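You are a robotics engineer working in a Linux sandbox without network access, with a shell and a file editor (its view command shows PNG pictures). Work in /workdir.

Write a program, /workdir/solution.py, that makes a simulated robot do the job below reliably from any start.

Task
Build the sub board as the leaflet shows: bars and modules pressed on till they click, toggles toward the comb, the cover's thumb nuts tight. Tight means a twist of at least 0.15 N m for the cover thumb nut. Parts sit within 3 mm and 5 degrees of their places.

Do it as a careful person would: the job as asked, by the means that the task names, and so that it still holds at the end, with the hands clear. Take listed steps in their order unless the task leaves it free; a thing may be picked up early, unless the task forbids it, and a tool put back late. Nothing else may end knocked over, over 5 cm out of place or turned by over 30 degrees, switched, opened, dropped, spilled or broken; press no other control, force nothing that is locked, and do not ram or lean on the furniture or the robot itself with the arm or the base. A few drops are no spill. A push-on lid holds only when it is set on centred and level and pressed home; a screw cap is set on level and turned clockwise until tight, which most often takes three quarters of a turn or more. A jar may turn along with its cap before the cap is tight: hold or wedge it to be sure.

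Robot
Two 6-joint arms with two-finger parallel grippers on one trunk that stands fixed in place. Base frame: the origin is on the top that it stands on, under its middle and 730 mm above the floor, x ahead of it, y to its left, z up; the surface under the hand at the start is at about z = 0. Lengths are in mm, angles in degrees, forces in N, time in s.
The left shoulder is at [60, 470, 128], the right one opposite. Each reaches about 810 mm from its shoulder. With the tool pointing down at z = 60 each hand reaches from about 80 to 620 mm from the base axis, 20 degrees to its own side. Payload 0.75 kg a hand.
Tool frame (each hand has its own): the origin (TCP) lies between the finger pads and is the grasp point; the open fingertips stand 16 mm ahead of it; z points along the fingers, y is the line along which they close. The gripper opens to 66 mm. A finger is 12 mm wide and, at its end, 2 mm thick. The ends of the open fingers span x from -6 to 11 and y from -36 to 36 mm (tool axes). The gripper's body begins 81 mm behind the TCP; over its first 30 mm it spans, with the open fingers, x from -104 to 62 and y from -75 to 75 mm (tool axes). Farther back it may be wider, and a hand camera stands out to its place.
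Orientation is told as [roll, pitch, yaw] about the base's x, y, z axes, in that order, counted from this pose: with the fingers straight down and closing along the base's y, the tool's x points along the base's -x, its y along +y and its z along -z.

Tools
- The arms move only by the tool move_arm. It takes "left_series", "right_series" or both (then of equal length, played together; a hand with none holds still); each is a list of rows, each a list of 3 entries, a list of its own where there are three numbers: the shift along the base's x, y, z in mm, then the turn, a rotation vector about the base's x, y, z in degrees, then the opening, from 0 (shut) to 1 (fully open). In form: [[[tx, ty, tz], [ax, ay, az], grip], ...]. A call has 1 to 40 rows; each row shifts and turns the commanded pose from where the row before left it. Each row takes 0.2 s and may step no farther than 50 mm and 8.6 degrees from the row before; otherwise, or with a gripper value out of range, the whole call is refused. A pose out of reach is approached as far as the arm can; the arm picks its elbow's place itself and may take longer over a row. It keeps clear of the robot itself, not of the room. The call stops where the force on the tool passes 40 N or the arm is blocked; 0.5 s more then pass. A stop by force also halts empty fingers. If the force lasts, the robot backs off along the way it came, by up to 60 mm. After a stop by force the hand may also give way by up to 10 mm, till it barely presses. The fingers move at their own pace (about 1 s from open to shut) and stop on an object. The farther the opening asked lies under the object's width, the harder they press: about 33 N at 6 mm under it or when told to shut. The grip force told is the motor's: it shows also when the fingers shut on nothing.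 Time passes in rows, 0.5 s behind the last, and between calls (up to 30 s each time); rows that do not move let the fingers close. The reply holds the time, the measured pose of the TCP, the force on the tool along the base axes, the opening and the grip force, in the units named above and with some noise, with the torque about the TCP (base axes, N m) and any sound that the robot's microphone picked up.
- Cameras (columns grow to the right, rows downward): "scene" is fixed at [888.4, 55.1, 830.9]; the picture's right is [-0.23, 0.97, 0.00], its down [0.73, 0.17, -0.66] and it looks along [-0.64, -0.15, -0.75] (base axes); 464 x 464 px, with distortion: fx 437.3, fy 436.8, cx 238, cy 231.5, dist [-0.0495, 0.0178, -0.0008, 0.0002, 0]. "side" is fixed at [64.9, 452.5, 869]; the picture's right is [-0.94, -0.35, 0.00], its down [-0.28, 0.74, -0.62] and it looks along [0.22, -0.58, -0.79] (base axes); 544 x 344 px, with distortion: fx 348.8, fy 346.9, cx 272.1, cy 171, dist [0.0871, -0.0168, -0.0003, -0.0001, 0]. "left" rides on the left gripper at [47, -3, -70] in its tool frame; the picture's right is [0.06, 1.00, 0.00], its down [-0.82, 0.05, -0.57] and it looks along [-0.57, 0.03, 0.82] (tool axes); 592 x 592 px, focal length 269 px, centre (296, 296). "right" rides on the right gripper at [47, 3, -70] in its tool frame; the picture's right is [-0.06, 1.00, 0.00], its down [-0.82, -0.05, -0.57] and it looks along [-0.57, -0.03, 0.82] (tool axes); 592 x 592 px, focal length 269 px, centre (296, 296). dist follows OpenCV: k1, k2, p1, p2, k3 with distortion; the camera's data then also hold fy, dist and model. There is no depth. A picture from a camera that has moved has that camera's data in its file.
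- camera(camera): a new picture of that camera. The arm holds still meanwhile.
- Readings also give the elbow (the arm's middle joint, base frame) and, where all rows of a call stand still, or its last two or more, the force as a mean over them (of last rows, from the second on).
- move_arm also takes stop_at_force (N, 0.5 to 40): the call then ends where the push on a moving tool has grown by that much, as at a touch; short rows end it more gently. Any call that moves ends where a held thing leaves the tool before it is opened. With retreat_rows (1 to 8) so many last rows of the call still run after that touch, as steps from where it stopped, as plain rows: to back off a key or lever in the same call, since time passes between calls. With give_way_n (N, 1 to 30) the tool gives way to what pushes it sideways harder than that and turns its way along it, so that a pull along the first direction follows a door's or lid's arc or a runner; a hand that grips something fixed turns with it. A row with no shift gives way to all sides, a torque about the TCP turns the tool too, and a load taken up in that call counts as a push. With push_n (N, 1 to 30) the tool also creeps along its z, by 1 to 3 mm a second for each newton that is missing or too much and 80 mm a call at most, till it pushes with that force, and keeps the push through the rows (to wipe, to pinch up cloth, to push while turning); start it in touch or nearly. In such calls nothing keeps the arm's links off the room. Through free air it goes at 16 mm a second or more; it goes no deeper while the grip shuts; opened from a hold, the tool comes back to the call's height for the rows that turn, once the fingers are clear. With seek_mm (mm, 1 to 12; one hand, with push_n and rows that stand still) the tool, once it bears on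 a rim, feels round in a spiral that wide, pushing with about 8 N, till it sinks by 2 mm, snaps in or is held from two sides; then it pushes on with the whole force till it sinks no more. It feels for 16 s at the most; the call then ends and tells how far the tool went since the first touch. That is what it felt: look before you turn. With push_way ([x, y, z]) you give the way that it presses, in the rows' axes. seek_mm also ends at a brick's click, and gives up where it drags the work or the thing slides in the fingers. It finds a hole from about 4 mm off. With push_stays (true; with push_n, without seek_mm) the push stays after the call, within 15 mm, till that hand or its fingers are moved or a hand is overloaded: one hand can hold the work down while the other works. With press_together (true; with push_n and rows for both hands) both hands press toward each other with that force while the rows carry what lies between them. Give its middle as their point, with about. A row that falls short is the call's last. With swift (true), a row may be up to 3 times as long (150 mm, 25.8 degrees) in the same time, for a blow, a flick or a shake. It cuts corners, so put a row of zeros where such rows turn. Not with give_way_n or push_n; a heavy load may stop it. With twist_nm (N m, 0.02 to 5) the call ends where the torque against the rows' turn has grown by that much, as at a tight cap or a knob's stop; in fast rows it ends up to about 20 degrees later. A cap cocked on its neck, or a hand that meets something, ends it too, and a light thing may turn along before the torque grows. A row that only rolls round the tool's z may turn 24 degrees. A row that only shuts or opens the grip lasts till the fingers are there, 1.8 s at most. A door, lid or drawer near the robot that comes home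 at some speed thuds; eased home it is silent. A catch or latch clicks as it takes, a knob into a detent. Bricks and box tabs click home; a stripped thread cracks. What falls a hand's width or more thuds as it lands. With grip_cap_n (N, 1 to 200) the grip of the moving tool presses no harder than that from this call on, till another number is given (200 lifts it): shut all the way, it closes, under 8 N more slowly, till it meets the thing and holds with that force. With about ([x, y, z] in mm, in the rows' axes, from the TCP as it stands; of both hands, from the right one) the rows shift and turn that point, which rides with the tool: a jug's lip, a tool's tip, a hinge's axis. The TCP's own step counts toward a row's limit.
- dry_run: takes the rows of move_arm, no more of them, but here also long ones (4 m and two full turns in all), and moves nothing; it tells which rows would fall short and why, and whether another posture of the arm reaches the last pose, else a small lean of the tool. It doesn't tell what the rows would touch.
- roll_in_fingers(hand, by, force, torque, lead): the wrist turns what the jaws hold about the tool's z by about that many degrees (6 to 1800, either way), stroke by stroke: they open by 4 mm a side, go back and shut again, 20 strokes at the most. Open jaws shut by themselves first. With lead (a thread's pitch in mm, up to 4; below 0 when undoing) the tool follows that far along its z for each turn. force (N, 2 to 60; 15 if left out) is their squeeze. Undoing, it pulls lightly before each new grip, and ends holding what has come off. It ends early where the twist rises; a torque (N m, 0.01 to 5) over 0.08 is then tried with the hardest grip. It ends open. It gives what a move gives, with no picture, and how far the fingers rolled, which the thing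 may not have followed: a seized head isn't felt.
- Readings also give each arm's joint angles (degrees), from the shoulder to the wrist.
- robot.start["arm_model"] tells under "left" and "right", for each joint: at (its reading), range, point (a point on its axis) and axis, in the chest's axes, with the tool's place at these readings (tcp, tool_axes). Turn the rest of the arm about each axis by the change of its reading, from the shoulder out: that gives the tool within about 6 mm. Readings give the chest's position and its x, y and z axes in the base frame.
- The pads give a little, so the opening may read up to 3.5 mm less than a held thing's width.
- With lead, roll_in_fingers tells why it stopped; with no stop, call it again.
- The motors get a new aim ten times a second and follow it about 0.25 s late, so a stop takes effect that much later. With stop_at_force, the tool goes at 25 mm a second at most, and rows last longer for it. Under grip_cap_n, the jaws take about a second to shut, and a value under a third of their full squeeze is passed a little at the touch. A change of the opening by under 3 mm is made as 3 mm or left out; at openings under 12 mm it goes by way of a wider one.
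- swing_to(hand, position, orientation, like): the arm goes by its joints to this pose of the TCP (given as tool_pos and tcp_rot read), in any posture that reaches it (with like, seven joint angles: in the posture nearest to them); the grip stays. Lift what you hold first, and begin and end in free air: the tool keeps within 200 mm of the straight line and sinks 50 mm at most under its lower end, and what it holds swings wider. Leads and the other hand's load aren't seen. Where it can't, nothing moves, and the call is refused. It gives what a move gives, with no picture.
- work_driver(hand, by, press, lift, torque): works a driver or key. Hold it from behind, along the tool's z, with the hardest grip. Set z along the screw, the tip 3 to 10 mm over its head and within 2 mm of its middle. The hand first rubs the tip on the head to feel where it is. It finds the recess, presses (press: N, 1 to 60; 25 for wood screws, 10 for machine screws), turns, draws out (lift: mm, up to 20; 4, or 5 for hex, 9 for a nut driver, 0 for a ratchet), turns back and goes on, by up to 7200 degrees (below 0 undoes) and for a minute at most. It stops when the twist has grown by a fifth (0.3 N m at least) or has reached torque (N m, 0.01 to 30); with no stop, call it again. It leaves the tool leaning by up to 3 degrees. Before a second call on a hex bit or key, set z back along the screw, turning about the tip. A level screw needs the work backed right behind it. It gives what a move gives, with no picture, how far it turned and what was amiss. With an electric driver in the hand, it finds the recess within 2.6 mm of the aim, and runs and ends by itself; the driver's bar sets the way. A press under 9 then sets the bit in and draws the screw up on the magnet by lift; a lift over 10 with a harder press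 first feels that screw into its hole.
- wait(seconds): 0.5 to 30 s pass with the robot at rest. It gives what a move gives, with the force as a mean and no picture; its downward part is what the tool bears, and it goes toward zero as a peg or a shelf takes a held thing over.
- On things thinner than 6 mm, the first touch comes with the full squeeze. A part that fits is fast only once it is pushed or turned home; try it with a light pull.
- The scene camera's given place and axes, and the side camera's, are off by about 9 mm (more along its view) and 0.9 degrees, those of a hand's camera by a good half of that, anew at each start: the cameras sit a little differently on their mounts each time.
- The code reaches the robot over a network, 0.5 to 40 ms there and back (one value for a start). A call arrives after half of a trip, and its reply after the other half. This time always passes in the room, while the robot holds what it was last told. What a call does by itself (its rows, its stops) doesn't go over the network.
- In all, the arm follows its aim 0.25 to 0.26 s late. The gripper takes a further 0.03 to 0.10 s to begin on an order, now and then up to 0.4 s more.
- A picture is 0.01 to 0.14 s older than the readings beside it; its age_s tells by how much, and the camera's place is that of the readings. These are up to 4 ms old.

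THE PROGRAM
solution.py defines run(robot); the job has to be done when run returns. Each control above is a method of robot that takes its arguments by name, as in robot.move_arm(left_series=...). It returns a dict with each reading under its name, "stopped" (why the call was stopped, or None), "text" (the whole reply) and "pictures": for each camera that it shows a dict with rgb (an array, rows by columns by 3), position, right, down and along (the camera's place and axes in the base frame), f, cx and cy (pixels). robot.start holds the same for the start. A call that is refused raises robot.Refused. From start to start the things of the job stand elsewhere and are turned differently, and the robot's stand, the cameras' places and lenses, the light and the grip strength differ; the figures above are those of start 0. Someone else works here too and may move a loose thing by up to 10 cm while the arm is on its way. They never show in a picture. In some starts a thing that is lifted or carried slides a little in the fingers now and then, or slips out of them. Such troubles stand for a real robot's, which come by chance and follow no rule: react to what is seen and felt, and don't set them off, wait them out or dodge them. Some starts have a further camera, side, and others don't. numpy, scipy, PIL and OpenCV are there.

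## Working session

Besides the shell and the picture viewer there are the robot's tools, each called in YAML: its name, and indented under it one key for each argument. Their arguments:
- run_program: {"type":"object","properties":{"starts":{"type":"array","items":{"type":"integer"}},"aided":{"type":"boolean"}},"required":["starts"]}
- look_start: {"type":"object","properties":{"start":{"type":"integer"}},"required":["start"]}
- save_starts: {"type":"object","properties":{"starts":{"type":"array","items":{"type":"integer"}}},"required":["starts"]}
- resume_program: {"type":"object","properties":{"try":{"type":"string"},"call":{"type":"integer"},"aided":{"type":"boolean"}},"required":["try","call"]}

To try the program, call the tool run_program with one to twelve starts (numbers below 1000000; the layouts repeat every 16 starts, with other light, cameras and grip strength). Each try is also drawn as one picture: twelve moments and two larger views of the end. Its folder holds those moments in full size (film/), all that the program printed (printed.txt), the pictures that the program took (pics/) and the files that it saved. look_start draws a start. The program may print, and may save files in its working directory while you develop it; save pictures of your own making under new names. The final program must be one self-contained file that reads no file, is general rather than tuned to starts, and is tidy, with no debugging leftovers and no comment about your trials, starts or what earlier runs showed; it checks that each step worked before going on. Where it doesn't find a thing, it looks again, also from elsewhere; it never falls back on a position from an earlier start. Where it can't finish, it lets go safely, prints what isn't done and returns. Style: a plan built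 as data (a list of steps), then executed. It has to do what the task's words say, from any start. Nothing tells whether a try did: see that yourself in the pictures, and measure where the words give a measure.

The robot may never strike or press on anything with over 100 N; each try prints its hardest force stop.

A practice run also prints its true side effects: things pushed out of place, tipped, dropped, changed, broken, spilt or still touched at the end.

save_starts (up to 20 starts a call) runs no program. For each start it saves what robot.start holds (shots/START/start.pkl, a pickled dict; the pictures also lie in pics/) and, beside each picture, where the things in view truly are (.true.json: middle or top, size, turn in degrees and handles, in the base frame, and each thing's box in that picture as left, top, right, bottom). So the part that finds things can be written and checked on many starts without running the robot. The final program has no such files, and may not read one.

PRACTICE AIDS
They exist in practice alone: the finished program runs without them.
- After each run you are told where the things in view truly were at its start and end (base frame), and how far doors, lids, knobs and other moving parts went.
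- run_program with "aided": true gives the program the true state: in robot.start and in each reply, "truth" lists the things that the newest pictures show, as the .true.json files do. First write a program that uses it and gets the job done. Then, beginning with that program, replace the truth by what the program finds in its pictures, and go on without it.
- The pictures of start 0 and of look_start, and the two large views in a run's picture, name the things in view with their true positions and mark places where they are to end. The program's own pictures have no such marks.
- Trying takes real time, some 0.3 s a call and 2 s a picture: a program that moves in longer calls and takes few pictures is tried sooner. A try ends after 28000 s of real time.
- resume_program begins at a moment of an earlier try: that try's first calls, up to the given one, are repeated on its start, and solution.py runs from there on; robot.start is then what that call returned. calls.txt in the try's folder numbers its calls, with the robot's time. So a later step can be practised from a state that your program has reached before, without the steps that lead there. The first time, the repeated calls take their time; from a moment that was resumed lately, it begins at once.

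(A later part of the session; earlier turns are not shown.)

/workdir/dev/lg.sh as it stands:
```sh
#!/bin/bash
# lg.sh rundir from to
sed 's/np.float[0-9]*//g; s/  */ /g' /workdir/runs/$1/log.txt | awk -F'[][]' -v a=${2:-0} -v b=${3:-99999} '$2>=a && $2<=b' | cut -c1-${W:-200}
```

```bash
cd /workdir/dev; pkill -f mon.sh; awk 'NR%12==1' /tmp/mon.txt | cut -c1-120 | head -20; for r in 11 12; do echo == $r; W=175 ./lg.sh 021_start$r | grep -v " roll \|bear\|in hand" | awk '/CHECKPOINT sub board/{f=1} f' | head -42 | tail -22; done
```

```text
bash: line 242: setsid: command not found
== 11
[1151] regrip 23.50 [ 0.03 0.23 0.53 -0.02 0.15 0.06] [ 0.24 -0.19 0.73 -0.1 0.09 0.06]
[1173] stroke 232.06 0.04 [ 0.7 1.23 -0.46] [(221, 56, 100, -26, 1)]
[1180] regrip 23.50 [ 0.45 -0.4 -1.28 -0.46 0.07 0.12] [ 0.35 -0.5 -1.28 -0.46 0.07 0.02]
[1182] stroke 3.70 0.04 [ 0.29 -0.46 -1.16] [(221, 57, 98, -30, 1)]
[1189] RESULT cover thumb nut 1 0.37 0.64 [-0.7 0.04 -4.27 -0.33 -6.46 -0.01] [(221, 57, 98, -30, 1)]
[1191] RESULT cover thumb nut 1 0.36 0.56 [-0.28 0.25 -3.22 1.65 -5.69 -0.06] [(221, 57, 98, -30, 1)]
[1193] RESULT cover thumb nut 1 0.31 0.54 [-0.48 0.19 -3.7 0.22 -3.01 0.02] [(221, 57, 98, -30, 1)]
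[1193] MISHAP cover thumb nut it does not sit in its place
[1193] LEG cover thumb nut 1 left (0, 0, 10.5) True [221.94 7.22 88.32] [222. 7. 92.] 3.02
[1198] examine cover thumb nut 1 [((0.23), (0.71)), ((0.13), (0.5))] 0.77 52.05 [-0.37 0.01 0.83 -0.22 3. -0. ]
[1201] descent [ 0.06 0.27 -0.9 -0.01 -0.04 -0.05] [-0.3 -1.4 2.9]
[1202] grip 23.50 25 [ 0.31 0.09 -0.51 -0. -0.26 0.04] [-0.19 0.19 -0.39 -0.01 0.21 -0.1 ]
[1205] SAID ['stopped in row 6 (left hand): the held thing left the tool; the commanded pose is now the measured one']
[1206] MISHAP cover thumb nut it slipped from the fingers
[1211] seek cover thumb nut 1 221.31 8.85 []
[1215] seek cover thumb nut 1 221.31 8.85 [('cover thumb nut 1', array([220.83, 5.83, 99.53]))]
[1215] LEG cover thumb nut 1 left (0, 0, 10.5) True [223.15 7.79 92.13] [222. 7. 92.] 22.34
[1221] examine cover thumb nut 1 [((0.23), (0.68)), ((0.23), (0.47))] 0.74 44.05 [ -1.74 -0.52 -2.68 -14.35 17.18 -0.56]
[1221] LEG cover thumb nut 1 left (0, 0, 10.5) True [221.41 7.27 89.45] [222. 7. 92.] 0.04
[1225] examine cover thumb nut 1 [((0.25), (0.75)), ((0.18), (0.49))] 0.81 50.66 [-0.71 0.75 0.02 3.65 3.91 -0.01]
[1228] descent [-0.09 -0.23 0.2 -0.03 0.31 -0.3 ] [ 1. -1.6 3. ]
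[1229] grip 23.50 25 [ 0.56 -0.85 0.81 -0.15 0.12 -0.31] [-0.6 0.59 -0.61 0.12 0.19 0.01]
== 12
[949] stroke None 0.04 [ 0.76 -1.62 1.26] [(222, 8, 99, 73, 0)]
[956] regrip 23.70 [ 0.01 -0.45 -0.57 -0.09 -0.02 0.21] [-0.42 -0.67 -0.67 -0.15 0.06 0.21]
[971] stroke None 0.04 [ 1.46 -0.66 -0.3 ] [(222, 7, 98, 134, 0)]
[978] regrip 23.70 [ 0.22 0.69 0.99 0.41 -0.03 0.22] [0.7 0.3 0.59 0.44 0.1 0.12]
[1008] stroke 206.93 0.05 [ 0.03 -0.56 0.99] [(221, 8, 98, -58, 1)]
[1013] regrip 24.00 [-0.7 -0.15 0.03 -0.09 -0.01 0.19] [ 1.67 -0.23 -0.15 0.03 -0.19 0.39]
[1015] stroke 3.15 0.05 [ 1.66 -0.13 -0.06] [(221, 7, 98, -58, 1)]
[1022] RESULT cover thumb nut 1 0.49 0.71 [-0.25 -0.18 -3.21 -0.65 -0.63 -0. ] [(221, 7, 98, -58, 1)]
[1024] RESULT cover thumb nut 1 0.43 0.64 [-0.25 -0.17 -3.23 -0.54 -0.96 -0. ] [(221, 7, 98, -58, 1)]
[1026] RESULT cover thumb nut 1 0.44 0.62 [-0.31 -0.14 -3.33 -0.43 -0.65 0. ] [(221, 7, 98, -58, 1)]
[1026] MISHAP cover thumb nut it does not sit in its place
[1026] LEG cover thumb nut 1 left (0, 0, 10.5) True [221.78 6.8 88.68] [222. 7. 92.] 0.78
[1031] examine cover thumb nut 1 [((0.36), (0.68)), ((0.29), (0.43))] 0.71 51.10 [-0.33 0.1 0.61 0.45 0.64 0.01]
[1034] descent [ 0.12 0.21 -0.03 0.02 0.05 0.02] [ 0.7 -0.7 3.5]
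[1035] grip 24.00 25 [-0.1 -0.48 1.23 -0.11 -0.13 -0.07] [ 0.28 0.65 -1.26 0.13 0.18 0.1 ]
[1038] SAID ['stopped in row 4 (left hand): the held thing left the tool; the commanded pose is now the measured one']
[1039] MISHAP cover thumb nut it slipped from the fingers
[1044] seek cover thumb nut 1 217.88 11.12 []
[1048] seek cover thumb nut 1 217.88 11.12 [('cover thumb nut 1', array([221.66, 6.84, 97.41]))]
[1048] LEG cover thumb nut 1 left (0, 0, 10.5) True [221.66 6.84 89.41] [222. 7. 92.] 0.01
[1054] examine cover thumb nut 1 [((0.39), (0.75)), ((0.3), (0.49))] 0.78 48.85 [ 0.11 1.13 -0.04 5.24 -0.86 0.02]
[1057] descent [-1.33 -0.67 -0.89 0.51 -0.14 -0.19] [-0.8 -1.2 2.7]
```

```bash
cd /workdir/dev; ls; wc -l src/*; cat build.sh; cat lg.sh
```

```text
all5.sh
an3.py
an5.py
ba.py
base.py
build.sh
cal_010_start106.pkl
cal_010_start107.pkl
cams0.pkl
cams1.pkl
cams2.pkl
cams3.pkl
cams4.pkl
cams5.pkl
cams6.pkl
debug.py
e1.py
e2.py
e3.py
e4.py
e5.py
edit.py
ev.py
fing0.py
fing1.py
found0.pkl
found1.pkl
found10.pkl
found11.pkl
found12.pkl
found13.pkl
found14.pkl
found15.pkl
found2.pkl
found3.pkl
found4.pkl
found5.pkl
found6.pkl
found7.pkl
found8.pkl
found9.pkl
found_old
g1.py
h1.py
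h2.py
h3.py
hooks.py
k1.py
k2.py
k3.py
k4.py
k5.py
kin0.py
lg.sh
lib.py
m1.py
m2.py
m3.py
m4.py
m5.py
m6.py
m7.py
m8.py
m9.py
mkres.py
mon.sh
mont.py
o1.txt
o2.txt
old_geometry.py
old_vision.py
res.py
scene0.pkl
sm.py
src
src_old15
src_old20
t1.py
t10.py
t11.py
t12.py
t13.py
t14.py
t2.py
t3.py
t4.py
t5.py
t6.py
t7.py
t8.py
t9.py
tints.npy
u1.py
u10.py
u2.py
u3.py
u4.py
u5.py
u6.py
u7.py
u8.py
u9.py
v1.py
w1.py
w2.py
w3.py
x1.py
x2.py
x3.py
x4.py
x5.py
x6.py
x7.py
y1.py
y2.py
y3.py
y4.py
y5.py
y6.py
zoom.py
   259 src/10_geometry.py
   185 src/20_shapes.py
   280 src/30_vision.py
   292 src/35_search.py
   362 src/40_arm.py
   276 src/50_plan.py
   222 src/60_bench.py
   248 src/65_hands.py
   157 src/70_job.py
  2281 total
#!/bin/bash
# build.sh [experiment.py]: dev build with recorder; build.sh final: the plain program
cd /workdir/dev
join() { first=1; for f in "$@"; do [ $first = 1 ] || printf '\n\n'; first=0; cat $f; done; }
if [ "$1" = final ]; then join src/*.py > ../solution.py
else (join src/*.py; echo; echo "main = globals().get('run')"; cat debug.py; [ -f hooks.py ] && cat hooks.py; [ -n "$1" ] && cat "$@") > ../solution.py; fi
cd ..; python3 -c "import solution" && wc -l solution.py
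#!/bin/bash
# lg.sh rundir from to
sed 's/np.float[0-9]*//g; s/  */ /g' /workdir/runs/$1/log.txt | awk -F'[][]' -v a=${2:-0} -v b=${3:-99999} '$2>=a && $2<=b' | cut -c1-${W:-200}
```

```bash
cd /workdir/dev; cat src/70_job.py
```

```text
# ----------------------------------------------------------------------------------------------
# The job, as the leaflet shows it
# ----------------------------------------------------------------------------------------------
MODULES = [('main switch', 2, 'red', ()), ('earth leakage breaker', 2, 'black', (-9,)),
           ('twenty five amp breaker', 1, 'yellow', (0,)), ('first twenty amp breaker', 1, 'blue', (0,)),
           ('second twenty amp breaker', 1, 'blue', (0,)), ('ten amp breaker', 1, 'orange', (0,)),
           ('six amp breaker', 1, 'green', (0,)), ('blank module', 1, None, ())]
PATIENCE = 9000
module = functools.cache(module)


def make_parts():
    parts = [Part(name, module(*looks), (x, y, BOARD_TOP)) for (name, *looks), (x, y, _) in zip(MODULES, MODULE_NESTS)]
    parts += [Part('sub board cover', cover(), (408, -373, BOARD_TOP)), Part('earth bar', bar('green')),
              Part('neutral bar', bar('blue')), Part('comb busbar', comb())]
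    kind = entry()
    parts += [Part(f'cable entry {k}', kind) for k in range(3)]
    kind = nut()
    parts += [Part(f'cover thumb nut {k}', kind) for k in range(2)]
    return parts


Step = namedtuple('Step', 'action name goal seating screws', defaults=[None, False])


def choose(bench, step, barred):
    """The first leg for the part that the step calls for, or for another part that is in its way."""
    for part in bench.parts:
        if part.frame is None and part.last_seen is not None and not bench.seek(part):
            part.last_seen = None
    parts = [part for part in bench.parts if step.name in part.name and not part.seat]
    if all(part.frame is None for part in parts) and not bench.seek(parts[0]):
        raise Trouble('it is nowhere to be seen')
    arms = list(bench.arms.values())
    routes = [(*plan_route(part, step, arms, bench.relief(part), barred), part)
              for part in parts if part.frame is not None]
    leg, cost, part = min(routes, key=lambda route: route[1])
    if cost > 6 * LEG_COST:
        others = [other for other in bench.parts if other.frame is not None and not other.seat and other is not part]
        for other in sorted(others, key=lambda other: np.linalg.norm(other.middle() - part.middle()))[:3]:
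            clearing, effort = plan_route(other, None, arms, bench.relief(other), barred)
            if effort + plan_route(part, step, arms, bench.relief(part, other), barred)[1] < cost:
                return clearing
    if leg is None:
        part.lose(part.middle())
        raise Mishap('there is no way to take hold of it')
    return leg


def detour(bench, leg, step):
    """A leg that sets the held part down at some other place, or else where it came from."""
    other = plan_route(leg.part, step, list(bench.arms.values()), bench.relief(), held=leg)[0]
    return other or leg._replace(target=leg.origin, final=False)


def confirm_seat(bench, leg):
    """Looks whether the part that has been let go sits in its place, from more sides where it seems not to."""
    arm, part, middle = leg.arm, leg.part, pose(leg.part.shape.middle)
    arm.set_opening(FULL_OPENING)
    views, scene, seated = [bench.look(arm)], bench.bodies(part) + [bench.table], part.moved(leg.target)
    for _ in range(3):
        views += bench.look_at(arm, seated.middle(), 110 + part.shape.radius, earlier=[view.frame for view in views])
        near, far = (fit_body(views, seated, scene, spread, search, 3, True)
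                     for spread, search in ((doubt((0.3, 0.5, 0.3), 0.5), 0), (doubt(2.5, 4), 1500)))
        part.frame, fit = far if far[1].score > near[1].score + 0.08 else near
        miss = offset(part.frame @ middle, leg.target @ middle)
        dbg('RESULT', part.name, near[1].score, far[1].score, offset(far[0] @ middle, leg.target @ middle), truth_of(part.name))
        tilt = angle(part.frame[:3, 2], Z) / 2 if part.kind.twins is ANY_WAY else np.linalg.norm(miss[3:])
        if fit.score > 0.24 and np.linalg.norm(miss[:3]) < 3 and tilt < 5:
            part.seat = leg
            return
    raise Mishap('it does not sit in its place')


def put_in(bench, step):
    """Brings a part to its seat, by way of as many set-downs and new tries as it takes."""
    barred, leg, reason = [], None, 'it would not come to its place'
    for _ in range(20):
        if max(arm.reply['time'] for arm in bench.arms.values()) > PATIENCE:
            raise Trouble('it takes too long')
        try:
            if leg is not None and leg.arm.held is not None:
                leg = detour(bench, leg, step)
                dbg('DETOUR', leg.target[:3, 3])
            else:
                leg = choose(bench, step, barred)
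                dbg('LEG', leg.part.name, leg.arm.side, leg.pinch.point, leg.final, leg.origin[:3, 3], leg.target[:3, 3], angle((leg.origin @ leg.grasp)[:3, 2], -Z))
                barred.append((leg.arm.side, leg.origin @ leg.grasp))
                if not approach(bench, leg):
                    barred.pop()
                    continue
                pick(bench, leg)
                barred.pop()
            if not leg.final:
                set_down(bench, leg.arm, leg.target)
                continue
            seat(bench, leg.arm, leg.target, step.seating)
            if step.screws:
                tighten(leg.arm, leg.part, leg.target)
            else:
                let_go(bench, leg.arm)
            return confirm_seat(bench, leg)
        except Mishap as mishap:
            dbg('MISHAP', step.name, mishap)
            reason = mishap
    raise Trouble(reason)


def snug_up(bench, step):
    """Tries a nut again that the other may have eased."""
    leg = min((part.seat for part in bench.parts if part.seat), key=lambda leg: np.linalg.norm((leg.target - step.goal)[:3, 3]))
    bench.use(leg.arm)
    bench.travel(leg.arm, shifted(about_nut(step.goal), 35 * Z))
    bench.look(leg.arm)
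    tighten(leg.arm, leg.part, step.goal)


def make_plan():
    plan = [Step(put_in, 'cable entry', pose((376.6, CASE_Y + y, z)), Seating(30, WALL_TOP - z, WALL_TOP - z - 5, 0, 0, 10, False, 0))
            for y, z in ((55, 23.6), (0, 26.4), (-55, 23.6))]
    plan += [Step(put_in, name, pose((CASE_X + 60, CASE_Y + y, FLOOR)), Seating(12, 4.6, 3.2, 0, 1, 32, True, 0))
             for name, y in (('earth bar', 43), ('neutral bar', -43))]
    edge = CASE_Y + 5 * SLOT
    for name, poles, colour, _ in MODULES:
        goal = pose((CASE_X, edge - SLOT * poles / 2, MODULE_FOOT))
        seating = Seating(80, 5.2 if colour else 19.1, 4.8, -5 if colour and poles == 1 else -3 * bool(colour), 0, 32, True, 0)
        plan.append(Step(put_in, name.replace('first ', '').replace('second ', ''), goal, seating))
        edge -= SLOT * poles
    plan.append(Step(put_in, 'comb busbar', pose((253.5, CASE_Y - SLOT, 60.7)), Seating(42, 9.8, 6, 0, 1, 12, False, 1)))
    plan.append(Step(put_in, 'sub board cover', pose((CASE_X, CASE_Y, 48)), Seating(56, 10, 2.8, 0, 1, 8, False, 0)))
    plan += [Step(put_in, 'cover thumb nut', pose((*stud, 92)), Seating(14, 5.5, 4.7, 0, 0, 3.5, False, 0), True) for stud in STUDS]
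    plan.append(Step(snug_up, 'last check of the first thumb nut', pose((*STUDS[0], 92))))
    return plan


def clear_hands(bench):
    """Sets down whatever is still held, and takes both hands away."""
    for arm in sorted(bench.arms.values(), key=lambda arm: arm.parked):
        with contextlib.suppress(Mishap):
            if arm.held is not None:
                lowest = carry(arm.tool() @ arm.in_hand, arm.held.shape.points)
                arm.move(shifted(arm.tool(), -bench.relief().gap(lowest, 0) * Z), 8, touch=True)
                let_go(bench, arm)
            bench.park(arm)


def run(robot):
    bench, plan = Bench(robot, make_parts()), make_plan()
    try:
        bench.survey()
        while plan:
            plan[0].action(bench, plan[0])
            checkpoint(bench, plan[0])
            plan.pop(0)
    except (Trouble, Mishap, robot.Refused) as trouble:
        print(f'Not done: {", ".join(step.name for step in plan)}. Stopped at the first of them: {trouble}.')
    clear_hands(bench)
```

```bash
cd /workdir/dev; cat src/65_hands.py
```

```text
# ----------------------------------------------------------------------------------------------
# Taking a part up and setting it down
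# ----------------------------------------------------------------------------------------------
def hover_over(arm, relief, tool):
    """The lowest frame above tool at which the open hand is well clear, as far as the arm reaches."""
    frames = shifted(tool, np.arange(30, 150, 5.0)[:, None] * Z)
    frames = frames[:max(arm.reaches(frames).sum() - 1, 1)]
    clear = relief.hand_gap(frames, FULL_OPENING, (12, 12, 24)) > 8
    return frames[np.argmax(clear) if clear.any() else -1]


def widest_opening(arm, relief, tool, width):
    """How far the fingers may be open about a part of this width at the tool frame."""
    openings = np.minimum(width + 2 * np.array([11, 8, 6, APPROACH_GAP - 1, 3]), FULL_OPENING)
    tools = np.array([tool] * len(openings))
    free = (relief.hand_gap(tools, openings) > 0) & ((foot_room(arm, tools, openings) > 3) | (openings < width + 13))
    return openings[np.argmax(free) if free.any() else -1]


def centred(in_hand, pinch):
    """How a part sits once the fingers have squared it up between them."""
    point, axis = carry(in_hand, pinch.point), in_hand[:3, :3] @ pinch.axis
    axes = swing(axis, np.sign(axis[1]) * Y) @ in_hand[:3, :3]
    return pose(point * (1, 0, 1) - axes @ pinch.point, axes)


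def approach(bench, leg):
    """Looks closely at the part and brings the open hand over it."""
    arm, part = leg.arm, leg.part
    bench.use(arm)
    if arm.grip < 1:
        arm.set_opening(FULL_OPENING)
    hover = hover_over(arm, bench.relief(), part.frame @ leg.grasp)
    views = bench.look_at(arm, part.middle(), 130 + part.shape.radius, earlier=[hover @ arm.mount])
    if foot_room(arm, hover[None], FULL_OPENING) < 5:
        arm.set_opening(leg.pinch.width + 2 * APPROACH_GAP)
    bench.travel(arm, hover)
    views.append(bench.look(arm))
    return bench.examine(part, views) and difference(part.kind, part.frame[None], leg.origin)[0] < 8


def pick(bench, leg):
    """Grips the part and lifts it."""
    arm, part = leg.arm, leg.part
    grasp = part.frame @ leg.grasp
    hover = hover_over(arm, bench.relief(), grasp)
    opening = widest_opening(arm, bench.relief(part), grasp, leg.pinch.width)
    arm.set_opening(opening)
    arrived = arm.move(shifted(grasp, 18 * Z), 15) and arm.move(grasp, 8, touch=True)
    dbg('descent', arm.miss(grasp), arm.force)
    if arrived and (arm.miss(grasp)[2] > -4 or arm.force[2] < 9):
        arm.learn(np.ones(6, bool), 0.15)
        arm.settle(grasp, 1.3, 3)
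    if arrived and arm.miss(grasp)[2] > -4:
        before = arm.tool()
        arm.set_opening(0)
        dbg('grip', arm.opening, leg.pinch.width, arm.miss(grasp), offset(arm.tool(), before))
        if abs(arm.opening + 1 - leg.pinch.width) < 4:
            arm.held = part
            arm.in_hand = arm.anchor = centred(inverse(arm.tool()) @ part.frame, leg.pinch)
        else:
            arm.set_opening(max(opening, arm.opening + 6))
    arm.move(hover, 12)
    if arm.held is None:
        raise Mishap('the fingers did not get hold of it')
    bench.check_load(arm)


def let_go(bench, arm):
    """Opens the fingers about the held part and rises."""
    part, tool = arm.held, arm.tool()
    arm.move(tool, 6, touch=True)
    arm.set_opening(widest_opening(arm, bench.relief(part), tool, arm.opening + 1))
    arm.held, part.frame = None, tool @ arm.in_hand
    arm.move(hover_over(arm, bench.relief(), tool), 12)


def set_down(bench, arm, target):
    """Stands the held part at target."""
    bench.travel(arm, shifted(target @ inverse(arm.in_hand), 30 * Z))
    bench.check_load(arm)
    part, tool = arm.held, target @ inverse(arm.in_hand)
    if not arm.move(shifted(tool, 12 * Z), 10):
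        raise Mishap('the hand cannot get down there')
    for depth in (2.5, 5, 8):
        through = arm.move(shifted(tool, -depth * Z), 4, touch=True)
        dbg('set down', arm.miss(tool), arm.force)
        if arm.miss(tool)[2] > -1.2 or arm.force[2] > 9 or not through:
            break
    bench.feel_load(arm)
    if arm.miss(tool)[2] < -6:
        raise Mishap('the hand cannot get down there')
    let_go(bench, arm)
    part.frame = shifted(target, (part.frame - target)[:3, 3] * (1, 1, 0))


# ----------------------------------------------------------------------------------------------
# Seating a part. Heights are in mm over its seat.
# clear: it may travel at this height. rim: it may first meet something. inside: it is past every rim.
# aside: it comes down this far from its neighbour. twist: the degrees of a wiggle.
# force: the most to press with. clicks: whether it clicks home. snug: it is pressed this far along x.
# ----------------------------------------------------------------------------------------------
Seating = namedtuple('Seating', 'clear rim inside aside twist force clicks snug')
SHIFTS = [(0, 0, 0), (0, 0, 0), (0.7, -0.4, 0), (-0.7, -0.4, 0)]


def line_up(arm, tool, point, height):
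    """Brings the point of the tool about this high over where it lies at the frame tool. Tells whether it could."""
    goal = shifted(tool, height * Z)
    for attempt in range(7):
        miss = arm.miss(goal, point)
        if np.abs(miss[:2]).max() < 0.35 + 0.07 * attempt and np.abs(miss[3:]).max() < 0.7 and -4 < miss[2] < 2:
            break
        if not arm.move(shifted(goal, np.clip(-miss[2] - 1, -1, 2.5) * Z), 4):
            return False
    dbg('lined up', attempt, arm.miss(goal, point))
    return True


def sink(arm, tool, point, seating):
    """Lowers the part past the rims, wiggling where it catches. Gives the tool frame of its seat, or None."""
    height, reaches, stride = seating.rim - 1, [3, 4.5, 4.5], min(seating.force, 5)
    for _ in range(10):
        if not arm.move(shifted(tool, (height - stride) * Z), 3, touch=True):
            return None
        before, height = height, -arm.miss(tool, point)[2]
        dbg('sunk', arm.miss(tool, point), arm.force, arm.clicked)
        if height > max(before - 1.5, seating.inside) and not arm.clicked:
            if reaches and np.abs(arm.miss(tool, point)[:2]).max() > 1.2:
                arm.bear(tool, point, -2)
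                dbg('steered', arm.miss(tool, point), arm.force)
            if not reaches or not arm.wiggle(reaches.pop(0), seating.twist):
                return None
            miss = arm.miss(tool, point)
            dbg('wiggled', miss, arm.force)
            if -miss[2] < height - 1:
                tool, height = shifted(tool, -miss[:3] * (1, 1, 0)), -miss[2]
        if height < seating.inside or arm.clicked:
            if height > 4:
                arm.move(shifted(tool, -Z), 6, touch=True)
                dbg('lowered', arm.miss(tool, point), arm.force)
            return tool
    return None


def press(arm, tool, newtons):
    """Bears down in small steps, straight over the frame tool, till a click or this force."""
    for _ in range(14):
        if arm.clicked or arm.force[2] > newtons or arm.miss(tool)[2] > 5:
            break
        through = arm.bear(tool, (0, 0, TIP), 3.5)
        dbg('  bear', arm.miss(tool), arm.force, arm.clicked)
        if not through:
            break


def seat(bench, arm, goal, seating):
    """Lowers the held part into its seat, and presses it home."""
    def tool(height=0.0, shift=(0, 0, 0)):
        return shifted(goal, height * Z + shift) @ inverse(arm.in_hand)

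    part, aside = arm.held, seating.aside * Y
    bench.travel(arm, tool(seating.clear + 12, aside))
    bench.check_load(arm)
    if angle(tool()[:3, 2], -Z) > 18:
        raise Mishap('it has turned in the fingers')
    if seating.aside:
        arm.settle(tool(seating.clear + 6, aside), 1.5, 2)
    for shift in SHIFTS:
        if not arm.move(tool(seating.rim + 11, aside), 10):
            break
        bench.check_load(arm)
        point, arm.clicked, aside = arm.in_hand[:3, 3], False, 0 * Y
        if angle(tool()[:3, 2], -Z) > 18 or not line_up(arm, tool(0, shift), point, seating.rim + 3.5):
            break
        home = sink(arm, tool(0, shift), point, seating)
        if home is not None:
            press(arm, shifted(home, seating.snug * X), seating.force)
            bench.check_load(arm)
            dbg('by vision', offset(part.frame, goal), truth_of(part.name))
            if arm.clicked if seating.clicks else part.frame[2, 3] - goal[2, 3] < min(seating.inside, 4.8):
                return
        bench.feel_load(arm)
    bench.feel_load(arm)
    arm.move(shifted(arm.tool(), (tool(seating.clear + 12) - arm.tool())[2, 3] * Z), 10)
    raise Mishap('it does not go in')


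# ----------------------------------------------------------------------------------------------
# Running a thumb nut down its stud
# ----------------------------------------------------------------------------------------------
STROKE = 145
TIGHT = 0.28


def regrip(arm, axis):
    """Lets the nut go, turns the wrist back, and grips it anew. axis is a tool frame about the nut."""
    arm.move(arm.tool(), 6, touch=True)
    arm.set_opening(40)
    arm.roll(-STROKE - arm.joints[5])
    goal = axis @ pose(axes=turn((arm.joints[5] - arm.calibration.joints(axis)[5]) * Z))
    arm.move(goal, 6)
    arm.settle(goal, 0.8, 4)
    miss = arm.miss(goal)
    arm.set_opening(0)
    dbg('regrip', arm.opening, miss, arm.miss(goal))
    if abs(arm.opening - 24) > 4:
        raise Mishap('the nut is not on its stud')
    arm.bear(arm.tool(), (0, 0, TIP), 2)


def stroke(arm, twists):
    """Turns the nut clockwise till the wrist's end or till it resists. Gives the degrees turned where it resists."""
    start, step = arm.joints[5], 6
    while arm.joints[5] < STROKE:
        if not arm.roll(step):
            return None
        twists.append(arm.twist)
        excess = arm.twist - min(np.median(twists), 0.15)
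        dbg('  roll', arm.joints[5], arm.twist, excess, arm.force) if excess > 0.04 else None
        if excess > TIGHT:
            return arm.joints[5] - start
        step = 6 if excess > 0.06 or arm.joints[5] - start < 8 else 24
    return None


def about_nut(goal):
    return pose(goal[:3, 3] + (TIP + 5) * Z, FINGERS_DOWN)


def tighten(arm, part, goal):
    """Runs the nut down, and goes on till it resists at once in a fresh grip."""
    twists, axis = [0.06] * 3, about_nut(goal)
    try:
        if arm.held is not None:
            axis, arm.held, part.frame = shifted(axis, (part.frame - goal)[:3, 3] * (1, 1, 0)), None, goal
            stroke(arm, twists)
        for _ in range(15):
            regrip(arm, axis)
            turned = stroke(arm, twists)
            dbg('stroke', turned, np.median(twists), arm.miss(axis)[:3], truth_of(part.name))
            if turned is not None and turned < 30:
                return
        raise Mishap('the nut does not get tight')
    finally:
        arm.move(arm.tool(), 6, touch=True)
        arm.set_opening(40)
        arm.move(shifted(arm.tool(), 40 * Z))
```

```bash
cd /workdir/dev; cat src/60_bench.py; cat hooks.py; cat debug.py
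```

```text
# ----------------------------------------------------------------------------------------------
# The bench: both arms, and what is known of the things between them
# ----------------------------------------------------------------------------------------------
class Trouble(Exception):
    """The job cannot go on."""


class Mishap(Exception):
    """Something went amiss that another try may put right."""


def upright(x, y, z, yaw=0.0, pitch=0.0):
    return pose((x, y, z), turn(yaw * Z) @ turn(pitch * Y) @ FINGERS_DOWN)


PARKING = {'left': upright(260, 400, 260), 'right': upright(300, -480, 260)}
SURVEY = {'left': [(250, 70, -30), (300, 210, 0), (470, 170, 0)],
          'right': [(260, -120, 0), (440, -80, 0), (400, -360, 0), (200, -480, 0), (160, -260, 0)]}
SWEEP = [(240, -290), (220, -490), (150, -330), (150, -130), (440, -200), (440, -20), (400, -440), (450, 180),
         (300, 200), (140, 120), (290, -90), (320, 370)]
SIGHT = unit((-0.2, 0, 1))
TALLEST = 95
FIRM_GRIP = ((0.5, 0.3, 0.5), (0.3, 0.3, 0.3), 0)
LOOSE_GRIPS = [((4, 0.5, 4), (1, 7, 1), 1500), ((7, 0.5, 7), (2, 22, 2), 8000)]


class Bench:
    def __init__(self, robot, parts):
        self.robot, self.parts = robot, parts
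        self.leaflet = LEAFLET.moved(LEAFLET.frame)
        base = self.place_overview(robot.start['pictures']['scene'])
        self.arms = {side: Arm(robot, side, base) for side in ('left', 'right')}
        self.table, self.stand = Body('table', TABLE, base), Body('stand', STAND, base)

    def nested(self):
        return [part.moved(part.nest) for part in self.parts if part.nest is not None]

    def place_overview(self, picture):
        """Finds the kit in the fixed camera's picture. Gives the robot's base in the kit's frame."""
        given = pose(picture['position'], np.c_[picture['right'], picture['down'], picture['along']])
        view, marks = View(picture, given), [CASE, BOARD] + self.nested()
        spread, fits = doubt((9, 9, 16), 0.9, given[:3, :3]), []
        for shift in (0, -45, 45, -90, 90):
            view.frame = shifted(given, shift * Y)
            fits.append((fit_camera(view, marks, marks, spread + doubt((8, 16, 0), 0), 3000, 4).score, view.frame))
        self.overview = max(fits, key=lambda fit: fit[0])[1]
        centre = pose((CASE_X, CASE_Y, BOARD_TOP))
        lever = np.eye(6)
        lever[:3, 3:] = RAD * np.cross(np.eye(3), centre[:3, 3] - given[:3, 3]).T
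        slide = doubt((10, 60, 0), (0, 0, 0.5))
        step = slide @ np.linalg.solve(slide + lever @ spread @ lever.T,
                                       offset(self.overview @ inverse(given) @ centre, centre))
        return nudged(centre, step) @ inverse(centre)

    def bodies(self, *without):
        parts = [part for part in self.parts if part.frame is not None and part not in without]
        return [CASE, BOARD, self.leaflet, self.stand] + parts

    def relief(self, *without):
        bodies = self.bodies(*without, *(arm.held for arm in self.arms.values()))
        return Relief([body for body in bodies if body is not self.stand])

    def use(self, arm):
        """Clears the other arm out of the way."""
        for other in self.arms.values():
            if other is not arm:
                self.park(other)

    def travel(self, arm, goal):
        """Takes the arm through the air to the tool frame goal, and higher where it has met something."""
        if not arm.reaches(goal):
            raise Mishap('it is out of reach')
        load = None if arm.held is None else carry(arm.in_hand, arm.held.shape.points[::3])
        for more in (0, 30, 60):
            relief = self.relief()
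            if more or np.linalg.norm((goal - arm.tool())[:2, 3]) > 90:
                np.maximum(relief.heights, TALLEST + more, out=relief.heights)
            gap, legs = air_way(arm, arm.calibration.joints(goal), relief, load)
            dbg('travel', arm.side, gap, goal[:3, 3]) if gap < 22 else None
            if not legs or arm.follow(legs):
                tool = arm.tool()[None]
                room = min(2 * joint_room(arm.joints), foot_room(arm, tool, arm.opening), trunk_room(arm, tool))
                if arm.guessing and room > 25:
                    arm.restate_command()
                return
            self.feel_load(arm)
        raise Mishap('the way is blocked')

    def park(self, arm):
        if not arm.parked:
            self.travel(arm, PARKING[arm.side])
            arm.parked = True

    def viewpoint(self, arm, point, distance, yaw=None, earlier=()):
        """A tool frame from which the camera looks down on the point, unlike the earlier views."""
        outward = unit((point - carry(arm.calibration.base_frame(), arm.shoulder)) * (1, 1, 0))
        axes = np.array([turn(lean * np.cross(outward, Z)) @ turn(degrees * Z) @ FINGERS_DOWN
                         for lean in range(-10, 41, 5) for degrees in (range(0, 360, 30) if yaw is None else [yaw])])
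        sights = axes @ SIGHT
        tools = pose(point - distance * sights - axes @ arm.mount[:3, 3], axes)
        joints = arm.calibration.rough_joints(tools)
        room = joint_room(joints)
        cost = (angle(sights, -Z) / 20) ** 2 + 6 * np.exp(-room / 8) + np.abs(joints - arm.joints).max(1) / 100
        for camera in earlier:
            cost += 4 * np.exp(-angle(sights, point - camera[:3, 3]) / 18) + np.exp(-angle(axes[..., 1], camera[:3, 0]) / 40)
        cost[(room < 4) | (self.relief().hand_gap(tools, FULL_OPENING, (12, 12, 24)) < 12)] = np.inf
        return tools[cost.argmin()] if np.isfinite(cost.min()) else None

    def look(self, arm):
        """A view from where the arm is, placed by the kit and by what is seated in it."""
        view = arm.picture()
        if arm.held is not None:
            arm.held.frame = arm.tool() @ arm.in_hand
        marks, scene = [CASE, BOARD] + [part for part in self.parts if part.seat], self.bodies() + [self.table]
        fit = arm.locate(view, marks, scene)
        if not view.located and fit.support > 150:
            spread = arm.calibration.spread.copy()
            arm.calibration.loosen(8)
            fit = arm.locate(view, marks, scene)
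            dbg('relocate', fit.score, fit.support, view.located)
            if not view.located:
                arm.calibration.spread = spread
        return view

    def look_at(self, arm, point, distance, yaw=None, earlier=()):
        """A list that holds a view of the point, or none where the arm cannot get one."""
        tool = self.viewpoint(arm, np.array(point, float), distance, yaw, earlier)
        if tool is None:
            return []
        self.use(arm)
        try:
            self.travel(arm, tool)
        except Mishap:
            return []
        return [self.look(arm)]

    def survey(self):
        """Calibrates both arms and finds the parts."""
        views, nested = [], self.nested()
        for side, arm in self.arms.items():
            other = self.arms['left' if side == 'right' else 'right']
            if abs(other.tool()[1, 3]) < 300:
                self.park(other)
            for number, (x, y, yaw) in enumerate(SURVEY[side]):
                tool = self.viewpoint(arm, np.array([x, y, BOARD_TOP], float), 270, yaw)
                if tool is None:
                    continue
                self.travel(arm, tool)
                if number == 0:
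                    arm.find_mount([(View(self.robot.start['pictures'][side], None), FULL_OPENING),
                                    (arm.picture(), arm.opening)])
                views.append(arm.picture())
                arm.locate(views[-1], [CASE, BOARD] + nested, [CASE, BOARD] + nested)
        base = self.arms['right'].calibration.base_frame()
        self.table, self.stand = self.table.moved(base), self.stand.moved(base)
        search_all(self.parts, [view for view in views if view.located], self.bodies() + [self.table])

    def examine(self, part, views):
        """Fits the part anew to the views, or looks about in the last one. Tells whether it is there."""
        scene, relief = self.bodies(part) + [self.table], self.relief(part)
        evidence = [Evidence(view, scene) for view in views]
        finds = [confirm(part, frame, evidence, scene, relief, doubt(2.5, 5))
                 for frame in look_alikes(part, relief)]
        find = tell_apart(part, max(finds, key=lambda find: find.worth), evidence, scene, relief)
        latest = fit_body(views[-1:], part.moved(find.frame), scene, doubt(0.3, 0.3), 0, 1)[1]
        dbg('examine', part.name, [(round(f.fill, 2), round(f.fit.score, 2)) for f in finds], latest.score, latest.support, offset(find.frame, part.frame))
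        if find.worth < BELIEVED - 0.2 or (latest.score < 0.36 and latest.support > 10):
            find = search(part, evidence[-1:], scene, relief, part.middle(), 130)
            dbg('local search', find and (find.fill, find.fit.score, carry(find.frame, part.shape.middle)))
        part.lose(part.middle())
        part.frame = find and find.frame
        return find is not None

    def seek(self, part):
        """Looks for a part whose place is unknown: where it was last, then all over. Tells whether it is found."""
        places = [] if part.last_seen is None else [(*part.last_seen[:2], distance) for distance in (190, 280)]
        sweep = SWEEP if part.last_seen is None else sorted(SWEEP, key=lambda at: np.linalg.norm(at - part.last_seen[:2]))
        for x, y, distance in places + [(x, y, distance) for distance in (200, 290) for x, y in sweep]:
            arm = self.arms['left' if y > 20 else 'right']
            if arm.grip < 1:
                arm.set_opening(FULL_OPENING)
            views = self.look_at(arm, (x, y, BOARD_TOP), distance)
            views += self.look_at(arm, (x, y, BOARD_TOP), distance, earlier=[view.frame for view in views])
            lost = [other for other in self.parts if other.frame is None]
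            search_all(lost, views, self.bodies() + [self.table])
            dbg('seek', part.name, x, y, [(p.name, p.middle()) for p in lost if p.frame is not None])
            if any(other.frame is not None and other.kind is part.kind for other in lost):
                return True
        return False

    def feel_load(self, arm):
        """Raises a mishap where the held part has left the fingers. Its place then becomes unknown."""
        if arm.held is not None:
            if arm.reply['stopped']:
                arm.set_opening(0)
            if arm.opening < 2:
                arm.held.lose(arm.tool()[:3, 3])
                arm.held = None
                raise Mishap('it slipped from the fingers')

    def check_load(self, arm):
        """Looks at the held part anew, and so learns whether it has slid in the fingers."""
        self.feel_load(arm)
        view, part = self.look(arm), arm.held
        tool, scene, anchor = view.frame @ inverse(arm.mount), self.bodies(part) + [self.table], arm.anchor

        def fitted(shift, rotation, search):
            spread = doubt(shift, 0.3 if part.kind.twins is ANY_WAY and search < 2000 else rotation, tool[:3, :3])
            frame, fit = fit_body([view], part.moved(tool @ anchor), scene, spread, search, 3 + search // 4000, True)
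            return inverse(tool) @ frame, fit.score

        arm.in_hand, best = fitted(*FIRM_GRIP)
        for grip in LOOSE_GRIPS:
            slid, score = fitted(*grip)
            slide = np.linalg.norm(offset(slid, arm.in_hand).reshape(2, 3), axis=1).sum()
            taken = score > max(best + min(0.04 + slide / 40, 0.22), 0.4)
            dbg('in hand', part.name, best, score, offset(arm.in_hand, anchor), offset(slid, anchor), 'TAKEN' * int(taken))
            if taken:
                arm.in_hand, arm.anchor, best = slid, slid, score
            if best > 0.5:
                break
        part.frame = arm.tool() @ arm.in_hand
def said(r): return [l for l in r['text'].splitlines() if not l.startswith(('left_','right_','chest','time','left joints','right joints'))]
def truth_of(name): return [(*map(int,t['centre']),int(t['yaw']),t['tilt']) for t in REC.log[-1][2].get('truth',[]) if t['name'] in name and 195<t['centre'][0]<385 and -260<t['centre'][1]<70]
VIEWS=[]
_look=Bench.look
def _look2(b,arm):
    v=_look(b,arm); VIEWS.append((arm.held and arm.held.name,len(REC.log)-1,arm.side,v.frame,v.blinds,{p.name:p.frame for p in b.parts},arm.mount,v.located))
    if not v.located: dbg('NOT LOCATED')
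    return v
Bench.look=_look2
_call=Arm.call
def _call2(a,control,**kw):
    r=_call(a,control,**kw); t=[l for l in said(r) if not l.startswith('stops so far')]
    if t and t!=['heard: snap'] and control!='roll_in_fingers': dbg('SAID',t)
    CMDS.append((len(REC.log)-1,a.side,a.command,a.joints,a.guessing))
    return r
Arm.call=_call2; CMDS=[]
STATES=[]
def checkpoint(b,step):
    STATES.append((len(REC.log)-1,step.name,pickle.dumps(({p.name:(p.frame,bool(p.seat),p.last_seen) for p in b.parts},{s:(a.calibration.__dict__,a.lag.__dict__,{k:v for k,v in a.__dict__.items() if k not in('robot','calibration','lag','reply','held')}) for s,a in b.arms.items()},b.stand.frame))))
    dbg('CHECKPOINT',step.name)
def finish():
    pickle.dump(VIEWS,open('views.pkl','wb')); pickle.dump(STATES,open('states.pkl','wb')); pickle.dump(CMDS,open('cmds.pkl','wb'))

_survey=Bench.survey
def _survey2(b):
    _survey(b); dbg('SURVEY missing',[p.name for p in b.parts if p.frame is None]); checkpoint(b,Step(None,'survey',None))
Bench.survey=_survey2

PATIENCE=3300

# ======================= DEV ONLY =======================
import pickle, traceback, time
np.set_printoptions(precision=2, suppress=True, linewidth=200)
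class Recorder:
    def __init__(s, robot):
        s._r = robot; s.start = robot.start; s.Refused = robot.Refused; s.log = [('start', {}, s._pack(robot.start))]
    def _pack(s, r):
        r = dict(r); r['pictures'] = {k: dict(p, rgb=cv2.imencode('.jpg', np.asarray(p['rgb']), [1, 98, cv2.IMWRITE_JPEG_SAMPLING_FACTOR, cv2.IMWRITE_JPEG_SAMPLING_FACTOR_444])[1]) for k, p in r.get('pictures', {}).items()}
        return r
    def __getattr__(s, name):
        def f(**kw):
            r = getattr(s._r, name)(**kw); s.log.append((name, kw, s._pack(r))); return r
        return f
REC = None
_LOG = []
def dbg(*a):
    _LOG.append(f'[{len(REC.log) - 1 if REC else 0}] ' + ' '.join(f'{x:.2f}' if isinstance(x, (float, np.floating)) else str(x) for x in a))
def run(robot):
    global REC
    REC = Recorder(robot); t = time.process_time()
    try: main(REC)
    except Exception: dbg(traceback.format_exc()); print(traceback.format_exc()[-600:])
    finally:
        dbg('cpu', time.process_time() - t); finish()
        pickle.dump(REC.log, open('replay.pkl', 'wb')); open('log.txt', 'w').write('\n'.join(_LOG) + '\n')
```

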